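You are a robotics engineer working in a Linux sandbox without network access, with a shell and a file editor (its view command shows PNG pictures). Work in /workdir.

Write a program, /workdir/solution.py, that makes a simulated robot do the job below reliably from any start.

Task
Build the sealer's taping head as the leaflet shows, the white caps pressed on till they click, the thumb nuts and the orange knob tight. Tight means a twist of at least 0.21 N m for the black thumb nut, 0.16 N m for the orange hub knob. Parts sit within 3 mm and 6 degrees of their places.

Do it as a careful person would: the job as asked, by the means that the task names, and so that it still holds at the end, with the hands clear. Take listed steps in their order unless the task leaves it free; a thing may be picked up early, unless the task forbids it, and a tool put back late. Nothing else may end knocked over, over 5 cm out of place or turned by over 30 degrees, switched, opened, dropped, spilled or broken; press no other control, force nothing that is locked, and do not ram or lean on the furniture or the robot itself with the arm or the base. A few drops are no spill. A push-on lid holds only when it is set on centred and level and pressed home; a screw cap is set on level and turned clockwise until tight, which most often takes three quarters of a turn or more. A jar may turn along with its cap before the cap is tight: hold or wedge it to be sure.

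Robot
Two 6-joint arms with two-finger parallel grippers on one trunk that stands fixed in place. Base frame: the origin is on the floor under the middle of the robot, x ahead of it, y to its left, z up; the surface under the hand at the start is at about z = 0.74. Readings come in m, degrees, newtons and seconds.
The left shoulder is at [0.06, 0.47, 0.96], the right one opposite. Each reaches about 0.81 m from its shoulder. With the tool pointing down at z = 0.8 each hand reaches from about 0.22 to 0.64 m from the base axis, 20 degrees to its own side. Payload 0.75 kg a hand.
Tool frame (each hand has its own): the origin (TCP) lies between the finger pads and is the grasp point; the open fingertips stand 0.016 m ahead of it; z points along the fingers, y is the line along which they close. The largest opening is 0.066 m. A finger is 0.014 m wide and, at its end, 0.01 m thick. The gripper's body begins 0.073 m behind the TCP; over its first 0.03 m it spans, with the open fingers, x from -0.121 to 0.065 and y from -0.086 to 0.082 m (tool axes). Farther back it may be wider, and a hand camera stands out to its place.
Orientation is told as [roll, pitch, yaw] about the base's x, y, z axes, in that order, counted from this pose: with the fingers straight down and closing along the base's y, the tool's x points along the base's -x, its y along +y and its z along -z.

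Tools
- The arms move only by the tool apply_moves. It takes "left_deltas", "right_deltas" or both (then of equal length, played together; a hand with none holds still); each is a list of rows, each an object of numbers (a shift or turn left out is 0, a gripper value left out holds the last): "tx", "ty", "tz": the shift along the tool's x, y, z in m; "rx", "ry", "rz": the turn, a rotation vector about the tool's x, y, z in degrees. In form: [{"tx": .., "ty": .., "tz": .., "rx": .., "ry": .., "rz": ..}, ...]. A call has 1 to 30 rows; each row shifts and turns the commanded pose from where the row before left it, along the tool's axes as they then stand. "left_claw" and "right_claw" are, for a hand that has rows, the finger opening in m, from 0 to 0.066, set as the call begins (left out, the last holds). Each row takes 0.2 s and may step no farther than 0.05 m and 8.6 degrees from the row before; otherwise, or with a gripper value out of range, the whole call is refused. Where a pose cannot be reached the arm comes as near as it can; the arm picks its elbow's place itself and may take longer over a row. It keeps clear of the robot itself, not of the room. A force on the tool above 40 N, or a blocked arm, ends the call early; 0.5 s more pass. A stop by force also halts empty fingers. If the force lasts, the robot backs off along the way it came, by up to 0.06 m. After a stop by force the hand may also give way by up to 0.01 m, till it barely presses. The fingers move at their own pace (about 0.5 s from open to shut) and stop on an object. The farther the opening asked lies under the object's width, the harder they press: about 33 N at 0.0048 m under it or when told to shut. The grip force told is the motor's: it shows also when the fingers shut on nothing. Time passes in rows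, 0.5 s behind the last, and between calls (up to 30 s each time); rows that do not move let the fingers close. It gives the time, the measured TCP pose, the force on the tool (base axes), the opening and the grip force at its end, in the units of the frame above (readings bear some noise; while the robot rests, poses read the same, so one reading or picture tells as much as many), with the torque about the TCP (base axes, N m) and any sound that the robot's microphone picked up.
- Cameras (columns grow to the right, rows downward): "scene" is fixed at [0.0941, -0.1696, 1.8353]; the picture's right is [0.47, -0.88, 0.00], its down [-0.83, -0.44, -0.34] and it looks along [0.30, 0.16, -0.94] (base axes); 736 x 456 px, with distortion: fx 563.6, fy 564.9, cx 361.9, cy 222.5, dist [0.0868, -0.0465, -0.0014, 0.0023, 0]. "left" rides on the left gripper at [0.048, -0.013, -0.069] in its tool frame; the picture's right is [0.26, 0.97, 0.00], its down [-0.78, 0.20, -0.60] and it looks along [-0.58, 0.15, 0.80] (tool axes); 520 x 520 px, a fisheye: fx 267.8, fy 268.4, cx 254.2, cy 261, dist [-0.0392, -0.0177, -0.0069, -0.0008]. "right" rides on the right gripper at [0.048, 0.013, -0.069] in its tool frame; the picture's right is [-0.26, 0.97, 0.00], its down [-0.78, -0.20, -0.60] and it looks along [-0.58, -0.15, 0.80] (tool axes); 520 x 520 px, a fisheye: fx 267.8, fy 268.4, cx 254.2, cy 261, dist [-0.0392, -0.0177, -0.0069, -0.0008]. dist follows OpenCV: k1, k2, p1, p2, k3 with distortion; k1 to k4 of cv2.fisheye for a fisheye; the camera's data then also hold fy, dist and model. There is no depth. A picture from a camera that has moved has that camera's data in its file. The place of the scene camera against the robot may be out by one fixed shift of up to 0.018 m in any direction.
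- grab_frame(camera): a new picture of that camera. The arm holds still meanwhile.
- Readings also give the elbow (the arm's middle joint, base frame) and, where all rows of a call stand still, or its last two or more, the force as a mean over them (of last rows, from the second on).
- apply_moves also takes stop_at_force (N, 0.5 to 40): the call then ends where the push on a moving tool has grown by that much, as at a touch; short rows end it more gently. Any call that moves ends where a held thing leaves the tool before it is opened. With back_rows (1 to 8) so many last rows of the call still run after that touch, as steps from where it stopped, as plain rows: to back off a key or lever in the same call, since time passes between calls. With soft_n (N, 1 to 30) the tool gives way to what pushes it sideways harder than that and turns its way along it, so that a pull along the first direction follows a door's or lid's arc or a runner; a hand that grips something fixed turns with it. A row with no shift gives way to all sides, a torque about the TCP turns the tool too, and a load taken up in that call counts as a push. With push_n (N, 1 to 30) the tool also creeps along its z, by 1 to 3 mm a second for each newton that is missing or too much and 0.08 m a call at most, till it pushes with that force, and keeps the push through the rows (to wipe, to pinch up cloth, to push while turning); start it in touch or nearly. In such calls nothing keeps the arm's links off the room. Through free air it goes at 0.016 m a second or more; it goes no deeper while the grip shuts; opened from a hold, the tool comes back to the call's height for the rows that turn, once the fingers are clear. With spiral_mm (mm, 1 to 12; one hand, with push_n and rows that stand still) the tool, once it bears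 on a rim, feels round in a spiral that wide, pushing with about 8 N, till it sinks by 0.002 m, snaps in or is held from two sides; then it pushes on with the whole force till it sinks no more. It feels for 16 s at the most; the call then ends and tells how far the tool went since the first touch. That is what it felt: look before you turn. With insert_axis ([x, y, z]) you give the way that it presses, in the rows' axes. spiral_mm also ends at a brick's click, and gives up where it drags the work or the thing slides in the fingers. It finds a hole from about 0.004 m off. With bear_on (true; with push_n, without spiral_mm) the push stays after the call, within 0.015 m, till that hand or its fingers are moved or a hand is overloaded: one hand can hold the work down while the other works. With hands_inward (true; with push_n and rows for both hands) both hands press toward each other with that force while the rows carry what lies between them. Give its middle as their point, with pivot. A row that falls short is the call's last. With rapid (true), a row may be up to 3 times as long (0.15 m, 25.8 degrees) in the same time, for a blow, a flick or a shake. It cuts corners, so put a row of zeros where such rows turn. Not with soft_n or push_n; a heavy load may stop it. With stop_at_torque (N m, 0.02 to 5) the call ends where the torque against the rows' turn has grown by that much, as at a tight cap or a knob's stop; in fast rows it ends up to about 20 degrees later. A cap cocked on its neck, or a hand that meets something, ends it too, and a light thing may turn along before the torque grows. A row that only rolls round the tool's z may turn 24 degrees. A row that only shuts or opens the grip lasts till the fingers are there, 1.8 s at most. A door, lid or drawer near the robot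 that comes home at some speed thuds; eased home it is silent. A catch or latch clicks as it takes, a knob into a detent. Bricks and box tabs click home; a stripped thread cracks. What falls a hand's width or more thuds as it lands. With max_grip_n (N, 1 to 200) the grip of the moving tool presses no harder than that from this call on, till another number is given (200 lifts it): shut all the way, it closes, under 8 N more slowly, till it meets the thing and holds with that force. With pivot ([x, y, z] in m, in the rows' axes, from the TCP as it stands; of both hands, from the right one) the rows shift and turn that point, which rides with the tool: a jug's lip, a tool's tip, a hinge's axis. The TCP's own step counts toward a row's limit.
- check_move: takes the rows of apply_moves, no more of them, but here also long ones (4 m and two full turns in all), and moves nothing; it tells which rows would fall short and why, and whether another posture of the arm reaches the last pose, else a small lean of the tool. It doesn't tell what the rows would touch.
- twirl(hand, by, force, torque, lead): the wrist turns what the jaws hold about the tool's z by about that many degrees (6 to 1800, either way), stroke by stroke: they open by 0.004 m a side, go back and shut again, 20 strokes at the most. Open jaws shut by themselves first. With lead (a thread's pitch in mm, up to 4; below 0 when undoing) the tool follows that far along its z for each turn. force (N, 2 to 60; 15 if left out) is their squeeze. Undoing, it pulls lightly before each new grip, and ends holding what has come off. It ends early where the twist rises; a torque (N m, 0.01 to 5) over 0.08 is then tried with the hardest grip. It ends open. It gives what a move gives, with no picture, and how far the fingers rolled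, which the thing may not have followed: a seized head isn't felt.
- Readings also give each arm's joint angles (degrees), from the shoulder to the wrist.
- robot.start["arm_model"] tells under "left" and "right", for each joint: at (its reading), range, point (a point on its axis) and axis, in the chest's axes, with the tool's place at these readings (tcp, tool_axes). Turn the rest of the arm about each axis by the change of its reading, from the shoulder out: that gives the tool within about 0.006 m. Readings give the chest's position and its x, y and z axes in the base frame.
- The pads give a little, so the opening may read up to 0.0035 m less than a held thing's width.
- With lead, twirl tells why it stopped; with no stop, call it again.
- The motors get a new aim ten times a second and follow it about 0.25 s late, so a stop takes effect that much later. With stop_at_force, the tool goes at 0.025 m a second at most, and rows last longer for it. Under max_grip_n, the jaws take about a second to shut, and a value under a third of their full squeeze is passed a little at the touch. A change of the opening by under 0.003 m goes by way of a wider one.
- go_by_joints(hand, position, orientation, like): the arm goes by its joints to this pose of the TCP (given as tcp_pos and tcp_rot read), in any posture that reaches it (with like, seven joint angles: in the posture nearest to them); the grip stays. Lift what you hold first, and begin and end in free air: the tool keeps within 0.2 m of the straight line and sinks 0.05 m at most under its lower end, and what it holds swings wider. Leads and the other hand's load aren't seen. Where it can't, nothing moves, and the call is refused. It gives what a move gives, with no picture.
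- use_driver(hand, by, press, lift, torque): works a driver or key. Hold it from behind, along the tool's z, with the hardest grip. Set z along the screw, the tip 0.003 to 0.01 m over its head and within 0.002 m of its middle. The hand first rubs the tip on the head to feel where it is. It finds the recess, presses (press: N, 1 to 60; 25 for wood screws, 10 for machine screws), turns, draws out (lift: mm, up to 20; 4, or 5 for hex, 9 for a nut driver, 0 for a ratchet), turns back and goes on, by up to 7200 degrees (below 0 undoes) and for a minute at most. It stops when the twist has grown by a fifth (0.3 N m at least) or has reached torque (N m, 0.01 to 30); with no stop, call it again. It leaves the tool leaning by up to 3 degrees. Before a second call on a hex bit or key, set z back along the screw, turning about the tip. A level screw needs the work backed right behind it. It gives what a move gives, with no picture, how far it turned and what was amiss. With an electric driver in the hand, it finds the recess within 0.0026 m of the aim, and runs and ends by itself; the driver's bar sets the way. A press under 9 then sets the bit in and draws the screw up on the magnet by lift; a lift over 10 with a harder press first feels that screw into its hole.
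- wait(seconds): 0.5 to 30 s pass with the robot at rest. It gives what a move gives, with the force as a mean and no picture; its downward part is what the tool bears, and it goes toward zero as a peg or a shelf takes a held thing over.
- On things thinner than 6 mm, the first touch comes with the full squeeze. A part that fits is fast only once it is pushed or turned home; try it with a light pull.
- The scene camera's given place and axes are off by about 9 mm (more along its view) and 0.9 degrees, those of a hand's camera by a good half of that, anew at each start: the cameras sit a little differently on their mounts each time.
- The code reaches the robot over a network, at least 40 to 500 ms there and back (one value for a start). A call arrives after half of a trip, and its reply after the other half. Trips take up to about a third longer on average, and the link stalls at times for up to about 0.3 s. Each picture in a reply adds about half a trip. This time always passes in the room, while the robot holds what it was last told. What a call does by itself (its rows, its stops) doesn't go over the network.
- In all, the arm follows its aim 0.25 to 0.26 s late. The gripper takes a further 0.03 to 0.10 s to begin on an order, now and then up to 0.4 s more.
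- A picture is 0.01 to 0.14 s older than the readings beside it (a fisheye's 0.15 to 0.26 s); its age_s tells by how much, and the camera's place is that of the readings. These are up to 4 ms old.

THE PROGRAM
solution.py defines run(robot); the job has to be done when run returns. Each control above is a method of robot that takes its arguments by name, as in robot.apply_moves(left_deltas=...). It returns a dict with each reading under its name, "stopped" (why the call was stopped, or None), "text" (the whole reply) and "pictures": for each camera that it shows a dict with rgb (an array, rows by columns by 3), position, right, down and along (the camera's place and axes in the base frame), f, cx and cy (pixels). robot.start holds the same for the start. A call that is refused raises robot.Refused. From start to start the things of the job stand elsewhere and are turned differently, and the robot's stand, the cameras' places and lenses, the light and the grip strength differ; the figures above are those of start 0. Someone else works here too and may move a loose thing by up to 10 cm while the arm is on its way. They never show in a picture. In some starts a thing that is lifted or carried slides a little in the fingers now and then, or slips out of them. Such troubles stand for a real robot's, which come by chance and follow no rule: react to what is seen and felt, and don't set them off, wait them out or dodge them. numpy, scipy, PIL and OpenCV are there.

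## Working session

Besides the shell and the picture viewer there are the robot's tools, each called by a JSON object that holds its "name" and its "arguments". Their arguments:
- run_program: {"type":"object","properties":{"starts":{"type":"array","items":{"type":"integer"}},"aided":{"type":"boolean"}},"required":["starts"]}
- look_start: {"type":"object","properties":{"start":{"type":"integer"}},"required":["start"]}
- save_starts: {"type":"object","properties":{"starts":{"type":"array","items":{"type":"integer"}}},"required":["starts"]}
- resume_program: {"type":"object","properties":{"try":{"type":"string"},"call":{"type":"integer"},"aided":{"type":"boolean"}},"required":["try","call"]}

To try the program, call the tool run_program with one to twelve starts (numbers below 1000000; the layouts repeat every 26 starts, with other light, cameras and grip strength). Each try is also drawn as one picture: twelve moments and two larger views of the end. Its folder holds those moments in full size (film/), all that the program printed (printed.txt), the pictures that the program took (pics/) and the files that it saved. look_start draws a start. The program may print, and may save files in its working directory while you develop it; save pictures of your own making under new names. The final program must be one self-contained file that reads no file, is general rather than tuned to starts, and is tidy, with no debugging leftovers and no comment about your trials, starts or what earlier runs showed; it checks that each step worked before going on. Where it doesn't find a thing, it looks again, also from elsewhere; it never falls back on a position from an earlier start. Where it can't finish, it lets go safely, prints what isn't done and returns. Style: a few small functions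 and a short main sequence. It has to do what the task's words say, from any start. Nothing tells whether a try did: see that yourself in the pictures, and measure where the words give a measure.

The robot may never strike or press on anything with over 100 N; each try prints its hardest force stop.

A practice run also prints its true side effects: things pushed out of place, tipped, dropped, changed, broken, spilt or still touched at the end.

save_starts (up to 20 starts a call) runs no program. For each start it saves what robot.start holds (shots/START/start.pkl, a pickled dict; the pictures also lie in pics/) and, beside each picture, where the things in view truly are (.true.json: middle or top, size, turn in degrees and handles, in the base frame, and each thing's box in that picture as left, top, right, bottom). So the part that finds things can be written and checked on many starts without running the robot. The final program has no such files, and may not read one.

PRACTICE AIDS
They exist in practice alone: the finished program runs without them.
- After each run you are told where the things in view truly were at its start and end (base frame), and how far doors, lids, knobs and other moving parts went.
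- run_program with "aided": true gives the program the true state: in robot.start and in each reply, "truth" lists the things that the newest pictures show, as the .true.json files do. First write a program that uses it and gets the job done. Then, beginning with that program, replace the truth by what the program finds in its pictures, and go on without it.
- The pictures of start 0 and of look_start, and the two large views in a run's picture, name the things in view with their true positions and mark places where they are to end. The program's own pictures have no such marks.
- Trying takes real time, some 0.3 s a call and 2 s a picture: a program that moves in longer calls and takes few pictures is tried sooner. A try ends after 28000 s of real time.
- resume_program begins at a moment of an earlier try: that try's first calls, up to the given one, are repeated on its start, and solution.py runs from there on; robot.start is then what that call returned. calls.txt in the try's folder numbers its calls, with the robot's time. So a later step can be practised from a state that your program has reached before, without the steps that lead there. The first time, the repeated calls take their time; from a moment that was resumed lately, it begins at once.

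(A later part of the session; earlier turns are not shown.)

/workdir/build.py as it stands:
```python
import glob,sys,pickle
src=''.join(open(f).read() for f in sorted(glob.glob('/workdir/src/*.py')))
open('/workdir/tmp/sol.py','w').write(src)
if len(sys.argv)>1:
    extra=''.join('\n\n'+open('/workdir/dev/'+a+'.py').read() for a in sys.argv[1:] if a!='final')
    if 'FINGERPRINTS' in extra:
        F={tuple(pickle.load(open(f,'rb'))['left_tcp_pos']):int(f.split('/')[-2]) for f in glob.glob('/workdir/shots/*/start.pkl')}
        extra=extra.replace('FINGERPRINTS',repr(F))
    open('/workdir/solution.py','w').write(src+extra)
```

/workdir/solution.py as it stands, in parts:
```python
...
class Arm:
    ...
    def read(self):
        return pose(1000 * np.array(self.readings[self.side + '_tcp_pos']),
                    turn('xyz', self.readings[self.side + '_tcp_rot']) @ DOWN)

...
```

View /workdir/runs/031_start371/film.png

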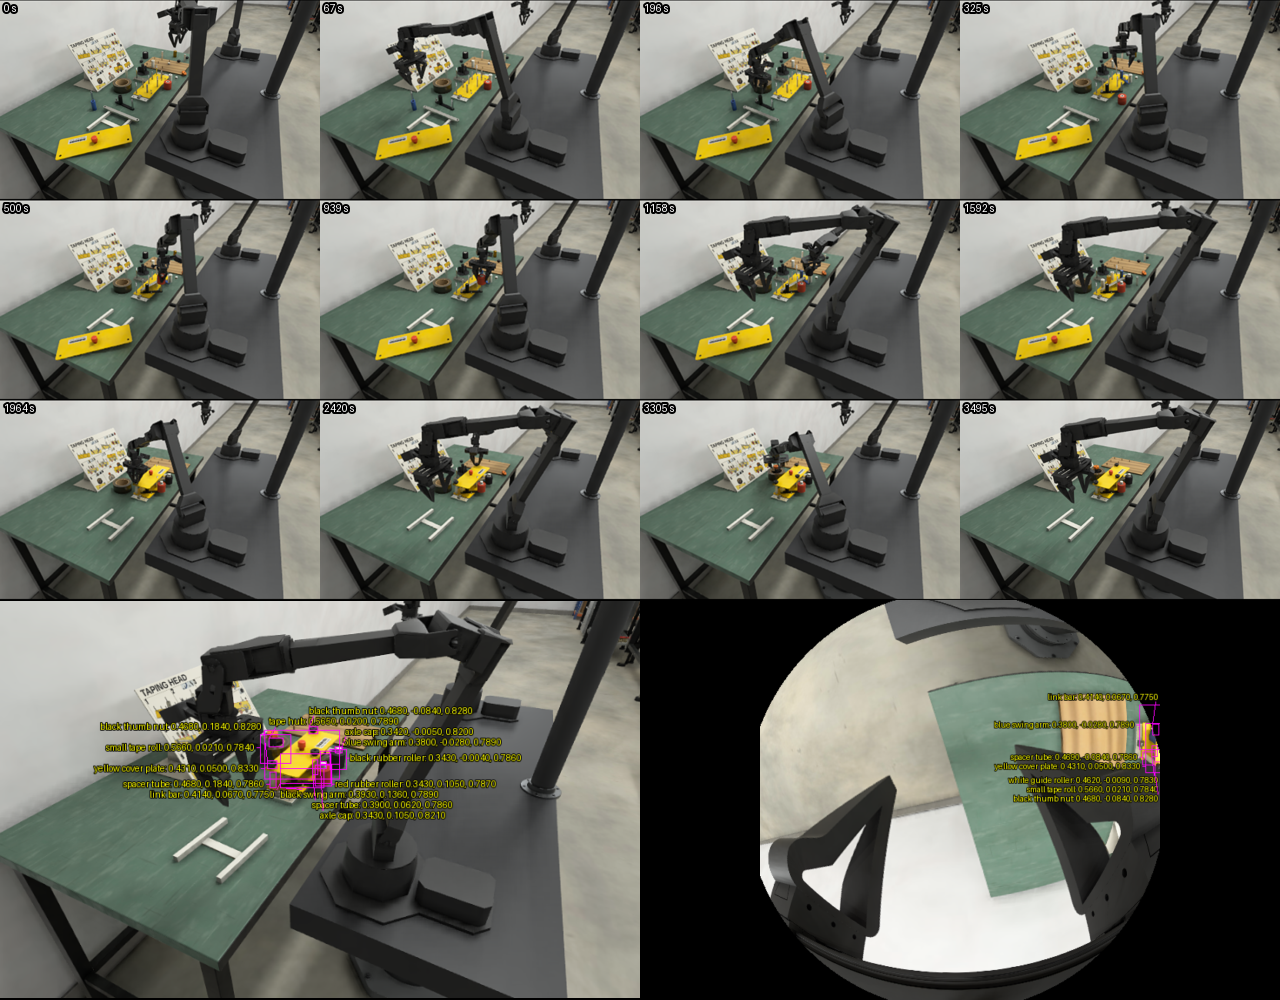

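```bash
cd /workdir; ls runs/031_start261/film; for r in 261 316 371 427; do echo == $r; grep -E "MISHAP|stopped in|heard|NOT |SEARCH_ALL|DRAWN|CENTRED" runs/031_start$r/log.txt | grep -v "it sank and bears" | cut -c1-210; awk '/TIGHTEN/{s=""; g=""} /_claw=0.0 max_grip_n/{for(i=1;i<=NF;i++) if($i=="grip") g=$(i+1)} /stroke n/{v=$NF; v=(v=="nan"?"nan":sprintf("%d",v*100)); a=substr($4,2); if($5=="None") s=s" idle"a":"v; else s=s" "a":"v} /DONE (nut|knob)/{print $4,"g"g,s}' runs/031_start$r/log.txt; done
```

```text
00_0s.png
01_54s.png
02_125s.png
03_298s.png
04_465s.png
05_727s.png
06_1002s.png
07_1234s.png
08_1519s.png
09_2093s.png
10_2575s.png
11_3140s.png
== 261
 138  354.2 CENTRED 0.4 0.7
 261  618.0   call  gap 0.1 grip 25.0 F[-1.4 0.4 11.4] T[0.21 0.14 -0.01] heard: snap
 298  705.5   call  gap 0.1 grip 22.7 F[2.5 -3.9 7.6] T[0.33 0.09 -0.02] heard: snap
 369  861.3 CENTRED 0.9 -0.1
 849 2099.1   call stop_at_torque=0.3 gap 26.3 grip 25.4 F[-0.3 0.3 0.2] T[-0.06 -0.17 -0.20] stopped in row 12 (right hand): the torque grew by the amount asked
 887 2171.8   call  gap 26.0 grip 33.3 F[3.4 5.2 1.7] T[-0.23 0.06 -0.01] stopped in row 2 (right hand): the force on the tool passed its limit at 40 N
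1263 3133.1 CENTRED 1.1 -0.2
nut g33.3  idle45:3 195:6 185:7 175:7 195:6 185:10 175:3 195:8 185:7 175:6 195:12 185:11 175:13 195:31 45:34 45:35 45:39
nut g33.1  idle45:5 195:1 185:7 175:6 195:4 185:7 175:8 195:4 185:8 175:3 195:6 185:5 175:nan idle25:0 25:53 25:46 25:49
nut g33.0  idle45:1 195:5 185:8 175:5 195:2 185:12 175:8 195:8 185:6 175:6 195:9 185:6 175:20 idle25:4 25:45 25:43 25:42
knob g24.4  idle45:-2 75:11 75:12 75:13 45:3 65:7 55:9 75:12 75:12 75:6 65:7 55:11 55:8 75:12 75:14 45:4 65:10 55:7 75:6 65:12 65:11 65:11 65:9 55:9 75:11 75:12 75:13 45:0 65:11 65:12 65:14 idle35:3 35:11 55:11 55:64 idle25:1 25:69 25:64 25:68
== 316
  93  248.7 MISHAP the hand is held up < follow < slide < settle < approach < carry_out
 169  423.1 CENTRED 0.9 0.1
 331  756.1   call  gap 0.1 grip 22.7 F[-0.8 -2.7 14.6] T[0.26 0.27 0.00] heard: snap
 338  775.9 MISHAP the cap is not where it was < approach < carry_out < fit_part < run < <module>
 385  880.0   call  gap 0.0 grip 25.9 F[2.4 -3.3 18.7] T[0.47 0.27 -0.11] heard: snap
 415  942.5 CENTRED 0.0 -0.3
 812 1947.2   call stop_at_torque=0.3 gap 26.3 grip 26.0 F[2.1 1.6 0.7] T[0.02 0.14 -0.17] stopped in row 11 (right hand): the torque grew by the amount asked
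 928 2270.4   call stop_at_torque=0.3 gap 22.0 grip 17.5 F[3.3 -2.0 0.1] T[0.08 0.05 0.10] stopped in row 26 (left hand): the force on the tool passed its limit at 40 N
1050 2536.3 MISHAP something is in the way of the fingers < reach_for < tighten < fit_part < run
1279 3014.1   call  gap 7.1 grip 0.1 F[-11.3 13.4 1.6] T[-0.18 -0.02 -0.06] stopped in row 5 (left hand): the held thing left the tool
1297 3048.9 CENTRED 0.5 0.4
nut g33.1  idle45:-3 195:2 185:8 175:5 195:8 185:6 175:4 195:10 195:7 185:1 175:8 195:2 185:33 idle35:-7 35:51 35:53 35:48
nut g32.7  idle45:0 195:7 185:6 175:1 195:3 185:5 175:5 195:4 185:2 175:4 195:3 185:0 175:nan idle25:4 25:60 25:67 25:66
nut g33.3  idle45:5 195:6 185:0 175:2 195:3 185:0 175:2 195:3 185:3 175:3 195:1 185:2 175:nan idle25:7 25:67 25:73 25:61
knob g25.9  idle45:-5 75:12 45:9 45:0 65:11 idle35:2 35:3 55:12 idle25:6 25:9 75:11 45:9 45:-2 65:12 35:7 55:7 75:16 45:0 65:7 55:10 25:8 75:13 45:3 65:9 65:18 35:4 55:11 25:8 75:16 45:-2 65:13 35:4 55:11 25:11 75:12 45:-1 65:14 35:6 55:10 25:7 75:16 45:-1 65:40 35:61 35:32 35:nan 35:41
== 371
 155  354.1 CENTRED 0.1 0.3
 430  816.8 MISHAP the red roller did not go onto its post < put_on < carry_out < fit_part < run < <module>
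 665 1240.5   call  gap 0.1 grip 25.2 F[0.0 -1.3 12.7] T[0.28 0.13 -0.03] heard: snap
 701 1315.7   call  gap 0.0 grip 25.9 F[-1.9 -0.2 9.0] T[-0.15 0.11 -0.07] heard: snap
 735 1395.0 CENTRED 0.3 -0.3
1044 2111.2   call stop_at_torque=0.3 gap 26.3 grip 24.1 F[-2.2 1.2 -2.7] T[0.01 -0.18 -0.28] stopped in row 19 (left hand): the torque grew by the amount asked
1343 2886.1   call  gap 0.3 grip 25.6 F[2.7 -0.2 2.6] T[0.07 0.24 -0.19] stopped in row 10 (left hand): the held thing left the tool
1344 2887.0 MISHAP the roll slipped out of the fingers < send < follow < travel < go < aim_at
1616 3488.8 CENTRED 0.3 -0.3
nut g32.5  idle45:3 195:9 185:6 175:6 195:9 185:2 175:9 195:12 185:4 175:6 195:4 185:4 175:nan idle25:0 25:55 25:55 25:56
nut g32.9  idle45:4 195:3 185:3 175:10 195:6 185:5 175:9 195:7 185:2 175:-2 195:4 185:9 175:15 195:20 45:44 45:51 45:45
nut g32.8  idle45:1 195:1 185:0 175:8 195:1 185:4 175:5 195:4 185:5 175:6 195:9 185:9 175:19 idle25:9 25:35 25:33 25:34
knob g26.0  idle45:-1 75:11 65:15 idle35:0 35:6 55:14 idle25:6 25:12 75:19 45:4 65:17 35:10 25:6 75:17 45:3 65:17 35:3 55:7 75:15 45:0 65:15 35:9 55:11 75:12 75:15 45:0 65:10 55:14 25:9 75:21 45:0 65:11 55:12 55:11 75:17 45:-2 65:20 35:9 55:12 55:12 55:11 75:26 45:22 45:19 45:25
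== 427
 100  265.8 NOT ON black arm
 173  410.9 CENTRED -0.7 -0.5
 369  790.9   call  gap 0.0 grip 23.2 F[-1.0 2.3 12.6] T[-0.39 0.13 -0.04] heard: snap
 406  861.7   call  gap 0.0 grip 23.7 F[4.3 6.2 15.3] T[-0.28 0.14 -0.04] heard: snap
 426  903.0 CENTRED -0.4 0.1
 762 1657.0   call stop_at_torque=0.3 gap 26.4 grip 22.5 F[-7.5 9.5 -0.4] T[-0.34 -0.23 -0.18] stopped in row 16 (left hand): the torque grew by the amount asked
 872 1954.1   call stop_at_torque=0.3 gap 26.4 grip 23.3 F[-1.0 0.1 0.2] T[0.08 -0.05 -0.24] stopped in row 12 (right hand): the torque grew by the amount asked
 984 2262.7   call stop_at_torque=0.3 gap 14.5 grip 7.1 F[3.0 2.3 -1.4] T[0.03 -0.04 -0.07] stopped in row 13 (right hand): the force on the tool passed its limit at 40 N
1068 2432.2 MISHAP the roll is not where it was < approach < carry_out < fit_part < run < <module>
1117 2533.9 MISHAP the fingers missed the knob < grasp < pick < carry_out < fit_part < run
1238 2887.1 CENTRED -0.5 0.3
nut g29.7  idle45:0 195:5 185:5 175:7 195:10 185:5 175:4 195:8 185:5 175:8 195:7 185:3 175:nan idle25:1 25:48 25:48 25:43
nut g29.8  idle45:6 195:9 185:8 175:1 195:6 185:13 175:8 195:9 185:12 175:6 195:6 185:2 175:nan idle25:5 25:43 25:54 25:51
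nut g30.4  idle45:8 195:-1 185:2 175:5 195:5 185:8 175:6 195:3 185:4 175:9 195:0 185:6 175:19 195:nan 45:41 45:44 45:11 185:24 idle35:2 35:38 35:30
knob g23.3  idle45:3 195:10 185:8 175:7 195:8 185:5 175:5 195:4 185:5 175:8 195:7 185:5 175:45 idle25:6 25:53 25:53 25:49
```

```bash
cd /workdir && python3 build.py final && wc solution.py && python3 -c "import ast;ast.parse(open('solution.py').read())" && ls src runs | tail -40
```

```text
  2191  14354 112382 solution.py
018_start10
018_start15
018_start23
018_start25
018_start8
019_start78
019_start88
019_start93
019_start95
020_start93
021_start93
022_start93
023_start93
024_start29
024_start32
024_start41
024_start51
025_start115
025_start126
025_start128
025_start129
029_start129
030_start129
031_start261
031_start316
031_start371
031_start427

src:
a_base.py
b_parts.py
c_view.py
d_hand.py
e_kinematics.py
f_find.py
g_plan.py
h_arm.py
i_bench.py
j_skills.py
k_main.py
```

```bash
cd /workdir && cat build.py && sed -n 1,330p solution.py
```

```text
import glob,sys,pickle
src=''.join(open(f).read() for f in sorted(glob.glob('/workdir/src/*.py')))
open('/workdir/tmp/sol.py','w').write(src)
if len(sys.argv)>1:
    extra=''.join('\n\n'+open('/workdir/dev/'+a+'.py').read() for a in sys.argv[1:] if a!='final')
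    if 'FINGERPRINTS' in extra:
        F={tuple(pickle.load(open(f,'rb'))['left_tcp_pos']):int(f.split('/')[-2]) for f in glob.glob('/workdir/shots/*/start.pkl')}
        extra=extra.replace('FINGERPRINTS',repr(F))
    open('/workdir/solution.py','w').write(src+extra)
"""Builds the sealer's taping head. Lengths are in mm and angles in degrees throughout."""
from collections import namedtuple
from contextlib import suppress
from functools import cache
from itertools import islice, product

import cv2
import numpy as np
from numpy.linalg import inv
from scipy.optimize import least_squares
from scipy.spatial.transform import Rotation

cv2.setNumThreads(1)


class Mishap(Exception):
    """A step went wrong and has to be done over."""


class Unfinished(Exception):
    """The job cannot be carried on."""


# ---------------------------------------------------------------- poses

def pose(xyz=(0, 0, 0), rot=np.eye(3)):
    T = np.eye(4)
    T[:3, :3], T[:3, 3] = rot, xyz
    return T


def turn(axes, degrees):
    return Rotation.from_euler(axes, degrees, degrees=True).as_matrix()


def spin(vector):
    return Rotation.from_rotvec(vector, degrees=True).as_matrix()


def spin_of(rot):
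    return Rotation.from_matrix(rot).as_rotvec(degrees=True)


def put(T, points):
    return np.asarray(points) @ T[:3, :3].T + T[:3, 3]


def length(v):
    return np.sqrt(np.square(v).sum(-1))


def unit(v):
    return v / np.maximum(length(v), 1e-9)[..., None]


def ramp(x, zero, one):
    return np.clip((x - zero) / (one - zero), 0, 1)


def grid(*ranges):
    return np.stack(np.meshgrid(*ranges, indexing='ij'), -1).astype(np.float32)


# ---------------------------------------------------------------- shapes

# An upright prism: the rectangle of half sizes hx, hy around (x, y), grown by the radius r.
Solid = namedtuple('Solid', 'colour r z0 z1 x y hx hy yaw', defaults=(0, 0, 0, 0, 0))
FLUSH = ('hole', 'bush', 'core')
CORNERS = np.array([(1, 1), (-1, 1), (-1, -1), (1, -1), (1, 1)])


def outline(solid, step):
    """Points round a prism's cross-section and their outward normals, in the prism's own axes."""
    corners, points, normals = CORNERS * (solid.hx, solid.hy), [], []
    for k in range(4):
        n = int(round(np.pi / 2 * solid.r / step))
        angle = (k + (np.arange(n) + .5) / max(n, 1)) * np.pi / 2
        normals.append(np.c_[np.cos(angle), np.sin(angle)])
        points.append(corners[k] + solid.r * normals[-1])
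        n = int(length(corners[k + 1] - corners[k]) / step)
        along = (np.arange(n)[:, None] + .5) / max(n, 1)
        normals.append(np.tile(np.roll([(0, 1), (-1, 0), (0, -1), (1, 0)], -k, 0)[0], (n, 1)))
        points.append(corners[k] * (1 - along) + corners[k + 1] * along + solid.r * normals[-1])
    return np.vstack(points), np.vstack(normals)


def surface(solid, step=2):
    """Points all over a prism, in its own axes."""
    ring = outline(solid, min(step, solid.r))[0]
    face = grid(*(np.arange(-half, half, step) for half in (solid.hx + solid.r, solid.hy + solid.r))).reshape(-1, 2)
    face = face[length(np.maximum(abs(face) - (solid.hx, solid.hy), 0)) < solid.r]
    levels = np.linspace(solid.z0, solid.z1, int((solid.z1 - solid.z0) / step) + 2)
    return np.vstack([np.c_[points, np.full(len(points), z)]
                      for points, heights in ((ring, levels), (face, levels[[0, -1]])) for z in heights])


class Shape:
    """A rigid body made of prisms, with sample points on its rims and along its rounded sides."""

    def __init__(self, *solids):
        self.solids = solids
        self.frames = np.array([pose((s.x, s.y, 0), turn('z', s.yaw)) for s in solids])
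        self.sizes = np.array([(s.r, s.z0, s.z1, s.hx, s.hy) for s in solids], float)
        self.flush = np.array([s.colour in FLUSH for s in solids])
        self.colours = np.array([s.colour for s in solids])
        rims, sides = [], []
        for k, (s, frame) in enumerate(zip(solids, self.frames)):
            points, normals = outline(s, np.clip((s.r + max(s.hx, s.hy)) / 8, 1.2, 4))
            ones, rot = np.ones(len(points)), frame[:3, :3]
            for z, up in ((s.z1, 1), (s.z0, -1)):
                rims.append(np.c_[put(frame, np.c_[points, z * ones]), normals @ rot.T[:2], up * ones, k * ones])
            for sx, sy in {tuple(c * np.sign((s.hx, s.hy))) for c in CORNERS} if not self.flush[k] else ():
                sides += [(*put(frame, (sx * s.hx, sy * s.hy, z)), *sx * rot[:2, 0], *sy * rot[:2, 1], way, k)
                          for z in np.arange(s.z0 + 1.5, s.z1 - 1, 2) for way in (-1, 1)]
        self.rims, self.sides = np.vstack(rims), np.array(sides).reshape(-1, 9)
        low, high = self.rims[:, :3].min(0), self.rims[:, :3].max(0)
        self.centre, self.radius = (low + high) / 2, length(high - low) / 2
        self.skin = np.vstack([put(frame, surface(s)) for s, frame in zip(solids, self.frames) if s.colour not in FLUSH])
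        for s in solids:
            if s.colour == 'hole' and s.r > 10:
                self.skin = self.skin[length(self.skin[:, :2]) > s.r]

    def distance(self, points):
        """How far the points are from the body, below zero inside it."""
        least = np.inf
        for (r, z0, z1, hx, hy), frame in zip(self.sizes[~self.flush], self.frames[~self.flush]):
            local = put(inv(frame), points)
            across = abs(local[..., :2]) - (hx, hy)
            across = length(np.maximum(across, 0)) + np.minimum(across.max(-1), 0) - r
            along = np.maximum(z0 - local[..., 2], local[..., 2] - z1)
            outside = np.hypot(np.maximum(across, 0), np.maximum(along, 0))
            least = np.minimum(least, outside + np.minimum(np.maximum(across, along), 0))
        return least

    def probes(self, rot):
        """For the body turned by rot: low points just inside its parts of the main colour, and points beside it."""
        points, side, up, owner = np.split(self.rims, (3, 6, 7), 1)
        owner = owner[:, 0].astype(int)
        main, depth = self.colours[owner] == self.colours[0], np.diff(self.sizes[owner, 1:3]) * up * (0, 0, 1)
        inside, outside = (np.vstack([(points + step * side - d)[main] for d in (unit(depth), depth / 3)]) for step in (-2, 5))
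        outside = np.vstack([outside, (points - 3 * side + 6 * unit(depth))[main]])
        beside = abs(np.vstack([side[main], side[main], unit(depth)[main]]) @ rot[2]) < .75
        inside, outside = inside @ rot.T, outside[beside & (self.distance(outside) > 3)] @ rot.T
        if self.colours[0] == 'steel':
            inside = inside[inside[:, 2] > inside[:, 2].max() - 4]
            outside = outside[(outside[:, 2] > outside[:, 2].max() - 4) | (rot[2, 2] < .9)]
        top = (points @ rot[2]).min() + 66
        return [np.random.default_rng(0).permutation(a[a[:, 2] < top])[:80] for a in (inside, outside)]

    def edges(self, eye):
        """The edge points that face the eye: place, outward normal, prism, and whether it is an outline."""
        points, side, up, owner = np.split(self.rims, (3, 6, 7), 1)
        owner, sight = owner[:, 0].astype(int), eye - points
        face, flank = sight[:, 2] * up[:, 0] > 0, ((sight * side).sum(1) > 0) & ~self.flush[owner]
        normals = unit(np.cross(sight, np.cross((0, 0, 1), side)))
        normals *= np.sign((normals * np.where(face[:, None], side, up * (0, 0, 1))).sum(1))[:, None]
        rims = [a[face | flank] for a in (points, normals, owner, face != flank)]
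        centres, first, second, way, owner = np.split(self.sides, (3, 5, 7, 8), 1)
        owner, sight = owner[:, 0].astype(int), eye[:2] - centres[:, :2]
        radius = self.sizes[owner, 0]
        angle = np.arctan2(sight[:, 1], sight[:, 0]) + way[:, 0] * np.arccos(np.minimum(radius / length(sight), 1))
        normals = np.c_[np.cos(angle), np.sin(angle), 0 * angle]
        keep = (radius < length(sight)) & ((normals[:, :2] * first).sum(1) >= 0) & ((normals[:, :2] * second).sum(1) >= 0)
        sides = [a[keep] for a in (centres + radius[:, None] * normals, normals, owner, keep)]
        return [np.concatenate(pair) for pair in zip(rims, sides)]

    def hides(self, eye, points, owner=-1):
        """Which of the points lie behind or inside the body, seen from the eye."""
        r, z0, z1, hx, hy = self.sizes.T[..., None]
        start = np.einsum('kji,kj->ki', self.frames[:, :3, :3], eye - self.frames[:, :3, 3])[:, None]
        way = (points - eye) @ self.frames[:, :3, :3]
        slab = (np.array([z0 + .3, z1 - .3]) - start[..., 2]) / (way[..., 2] + 1e-9)
        enter, leave = np.maximum(slab.min(0), 0), np.minimum(slab.max(0), 1)
        half, start, way = np.stack([hx, hy], -1), start[..., :2], way[..., :2]
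        scaled = way / (half + r[..., None]) ** 2
        nearest = np.clip(-(start * scaled).sum(-1) / ((way * scaled).sum(-1) + 1e-9), enter, leave)
        inside = length(np.maximum(abs(start + nearest[..., None] * way) - half, 0)) < r - .3
        other = np.arange(len(r))[:, None] != owner
        return ((enter < leave) & inside & other)[~self.flush].any(0)


class Thing:
    """A body of one of the known kinds at a pose in the base frame."""

    def __init__(self, kind, T):
        self.kind, self.T, self.loose, self.support, self.level = kind, T, kind not in FURNITURE, 0, False

    @property
    def shape(self):
        return SHAPES[self.kind]

    @property
    def centre(self):
        return put(self.T, self.shape.centre)


# ---------------------------------------------------------------- the parts, each with z = 0 at its foot

TABLE = 740
POSTS = [(38, 134), (38, -134), (-39, 12)]
AXLES = [(37, 58), (27, 0), (33, -58)]
PIVOTS = [(-15, 100), (-15, -100)]
MAST = (135, -30)
AXLE_AT, BLACK_PIN_AT, BLUE_PIN_AT, LINK_HOLE_AT = 85, -32, 34.5, 103


def roller(colour, radius, height, bore, *more):
    return Shape(Solid(colour, radius, 0, height), Solid('hole', bore, 0, height), *more)


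def rubber_roller(colour):
    return Shape(Solid(colour, 24, 1.2, 48.8), Solid('bush', 10.4, 0, 50), Solid('hole', 5.6, 0, 50))


def swing_arm(colour, pin):
    tail = min(pin, 0)
    return Shape(Solid(colour, 8.9, 0, 5.8, (AXLE_AT + tail) / 2, 0, (AXLE_AT - tail) / 2),
                 Solid(colour, 10.9, 0, 55.8), Solid('hole', 5.8, 0, 55.8),
                 Solid('steel', 4.9, 6, 57.6, AXLE_AT), Solid('steel', 2.7, 58, 65.6, AXLE_AT),
                 Solid('steel', 5.8, 6, 13.8, pin), Solid('steel', 2.9, 14, 28.5, pin))


SHAPES = {
    'plate': Shape(
        Solid('yellow', 8, 12.3, 15.8, 0, 0, 47, 142), Solid('grey', 1, 0, 11.8, 0, 0, 49, 179),
        Solid('grey', 8, 12, 15.8, 102, -30, 46, 14), Solid('steel', 3.8, 16, 91.5, *MAST),
        *(Solid('steel', 3.8, 16, 87.7, *at) for at in POSTS),
        *(Solid('steel', 3.9, 16, 71.6, *at) for at in AXLES),
        *(Solid('steel', 4.9, 16, 71.7, *at) for at in PIVOTS),
        *(Solid('steel', 2.4, 16, 25.4, x, side * y) for x, y in ((-28, 74.5), (-43.5, 99.5)) for side in (1, -1)),
        *(Solid('steel', 2, 16, 20.2, 3, side * 160.5, 6, 13.5) for side in (1, -1))),
    'board': Shape(Solid('wood', .5, 0, 9.5, 0, 0, 164, 99),
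                   *(Solid('wood', 2.6, 9.5, 27.5, x, y) for x in (0, 66, 132) for y in (-66, 0, 66) if x or y > 0)),
    'leaflet': Shape(Solid('white', .5, 0, 1, 0, 0, 149.5, 209.5)),
    'rack': Shape(*(Solid('white', 1, 0, 15.3, x, 0, 6, 84) for x in (65, -65)), Solid('white', .5, 0, 4, 0, 0, 60, 11.3)),
    'cover': Shape(
        Solid('yellow', 8, 0, 3.8, 0, 0, 47, 142), Solid('ruddy', 6, 4, 16, 10), Solid('ruddy', 10.9, 16, 33.6, 10),
        Solid('bush', 1, 3.5, 3.9, -27, -79, 12, 33), *(Solid('hole', 4.6, 0, 3.8, *at) for at in POSTS)),
    'roll': Shape(Solid('brown', 57.9, 0, 48), Solid('core', 40.5, 0, 48), Solid('hole', 37.6, 0, 48)),
    'hub': Shape(Solid('black', 44.9, 0, 3.6), Solid('black', 10.9, 3.6, 65.4), Solid('hole', 4.4, 0, 65.4),
                 *(Solid('black', 2, 3.6, 45.2, *turn('z', a)[:2, 0] * 22, 13, 0, a) for a in (90, 210, 330))),
    'black arm': swing_arm('black', BLACK_PIN_AT),
    'blue arm': swing_arm('blue', BLUE_PIN_AT),
    'link': Shape(Solid('grey', 8.9, 0, 8.8, 0, 0, LINK_HOLE_AT),
                  *(Solid('hole', 4.2, 0, 8.8, side * LINK_HOLE_AT) for side in (1, -1))),
    'red roller': rubber_roller('red'),
    'black roller': rubber_roller('black'),
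    'brass roller': roller('brass', 13.8, 53.3, 4.7),
    'white roller': roller('white', 11.9, 53.6, 4.6),
    'knob': Shape(Solid('orange', 17, 7, 19), Solid('orange', 9.4, 0, 7), Solid('hole', 4.3, 0, 19),
                  *(Solid('orange', 6, 7, 18.2, *turn('z', a)[:2, 0] * 13.4) for a in range(0, 360, 60))),
    'nut': Shape(Solid('black', 13.6, 6.5, 15.7), Solid('black', 8.9, 0, 6.5), Solid('hole', 4.2, 0, 15.7)),
    'cap': Shape(Solid('white', 8.9, 0, 12.1), Solid('hole', 3.6, 0, 8)),
    'tube': roller('steel', 7.9, 59.6, 4.4)}


# ---------------------------------------------------------------- pictures

TABLE_RGB = np.array([96., 116., 100.])


def colour_tables():
    """For each named colour, how well each of 64**3 white-balanced RGB values fits it."""
    rgb = np.indices((64, 64, 64)).reshape(3, -1).T.astype(np.float32) * 4 + 2
    hue, saturation, value = cv2.cvtColor(rgb[None], cv2.COLOR_RGB2HSV)[0].T
    light = rgb.mean(1) + 5
    warmth, greenness = (rgb[:, 0] - rgb[:, 2]) / light, (rgb[:, 1] - rgb[:, ::2].mean(1)) / light
    dark, neutral = ramp(light, 62, 48), ramp(greenness, .12, .08)

    def near(middle, half):
        return ramp(abs((hue - middle + 180) % 360 - 180), half + 5, half)

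    tables = {
        'green': ramp(abs(warmth + .02), .16, .1) * (1 - neutral) * (1 - dark),
        'yellow': near(52, 9) * ramp(saturation, .5, .65) * ramp(value, 70, 110),
        'brass': near(50, 16) * ramp(saturation, .4, .52) * ramp(value, 25, 40),
        'red': near(3, 10) * ramp(saturation, .45, .6) * ramp(value, 40, 60),
        'orange': near(21, 6) * ramp(saturation, .58, .7) * ramp(value, 80, 120),
        'blue': near(222, 15) * ramp(saturation, .2, .35) * ramp(value, 30, 45),
        'wood': near(31, 8) * ramp(saturation, .25, .33) * ramp(saturation, .68, .58) * ramp(value, 60, 85),
        'brown': np.maximum(ramp(warmth, .05, .14) * ramp(light, 150, 125), dark) * ramp(abs(warmth - .2), .45, .35),
        'black': np.maximum(ramp(light, 100, 80) * neutral, dark) * ramp(abs(warmth) * light, 24, 14),
        'white': ramp(light, 70, 110) * ramp(abs(warmth), .42, .3) * neutral,
        'grey': ramp(light, 55, 75) * ramp(abs(warmth), .35, .22) * neutral,
        'steel': 1 + 0 * value, 'hole': 1 + 0 * value}
    tables.update(bush=tables['white'], core=tables['wood'], ruddy=np.maximum(tables['red'], tables['orange']))
    shaded = {'black': np.maximum(ramp(light, 90, 70) * ramp(warmth, .05, .2), ramp(light, 130, 110) * neutral),
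              'white': ramp(light, 40, 55) * neutral * ramp(abs(warmth), .5, .35), 'brown': .6}
    return tables, {name: np.maximum(table, .8 * shaded.get(name, 0)) for name, table in tables.items()}


# The second set also allows for shadow, for light cast by the yellow plates and for the tape's gloss.
COLOURS, LENIENT = colour_tables()


def white_balance(rgb, usual_gain, tolerance, last_gain):
    """The gains that give the green table its true colour; the last ones if hardly any of it is in view.

    The table is told by its greenness, and by a warmth that the usual gains bring within the tolerance."""
    pixels = rgb[::2, ::2].reshape(-1, 3)
    red, green, blue = np.log(np.maximum(pixels, 1) * usual_gain).T
    table = (pixels[:, 1] > 45) & (2 * green - red - blue > .17) & (abs(red - blue + .04) < tolerance)
    return TABLE_RGB / np.median(pixels[table], 0) if table.mean() > .02 else last_gain


class View:
    """A white-balanced picture of a hand's fisheye camera and the camera's pose T."""

    def __init__(self, picture, usual_gain, last_gain):
        self.lens = [np.array(v, np.float32) for v in (
            (picture['f'], picture['fy']), (picture['cx'], picture['cy']), picture['dist'])]
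        self.T = pose(1000 * np.array(picture['position']), np.array([picture[k] for k in ('right', 'down', 'along')]).T)
        self.T[:3, :3] = spin(spin_of(self.T[:3, :3]))
        rgb = np.ascontiguousarray(picture['rgb'])
        self.gain = white_balance(rgb, usual_gain, .16, last_gain)
        self.rgb = cv2.GaussianBlur(rgb * self.gain.astype(np.float32), (0, 0), .6)
        self.code = np.minimum(self.rgb / 4, 63).astype(np.int32) @ np.array((4096, 64, 1), np.int32)
        self.lit = np.zeros(rgb.shape[:2], np.uint8)
        self.lit[5:-5, 5:-5] = cv2.circle(self.lit.copy(), tuple(map(int, self.lens[1])), 270, 1, -1)[5:-5, 5:-5]
        self.clear = self.lit

    @property
    def eye(self):
        return self.T[:3, 3]

    def pixels(self, points):
        focus, centre, k = self.lens
        local = ((points - self.eye) @ self.T[:3, :3]).astype(np.float32)
        radius = np.hypot(local[..., 0], local[..., 1]) + 1e-6
        angle = np.minimum(np.arctan2(radius, local[..., 2]), 1.4)
```

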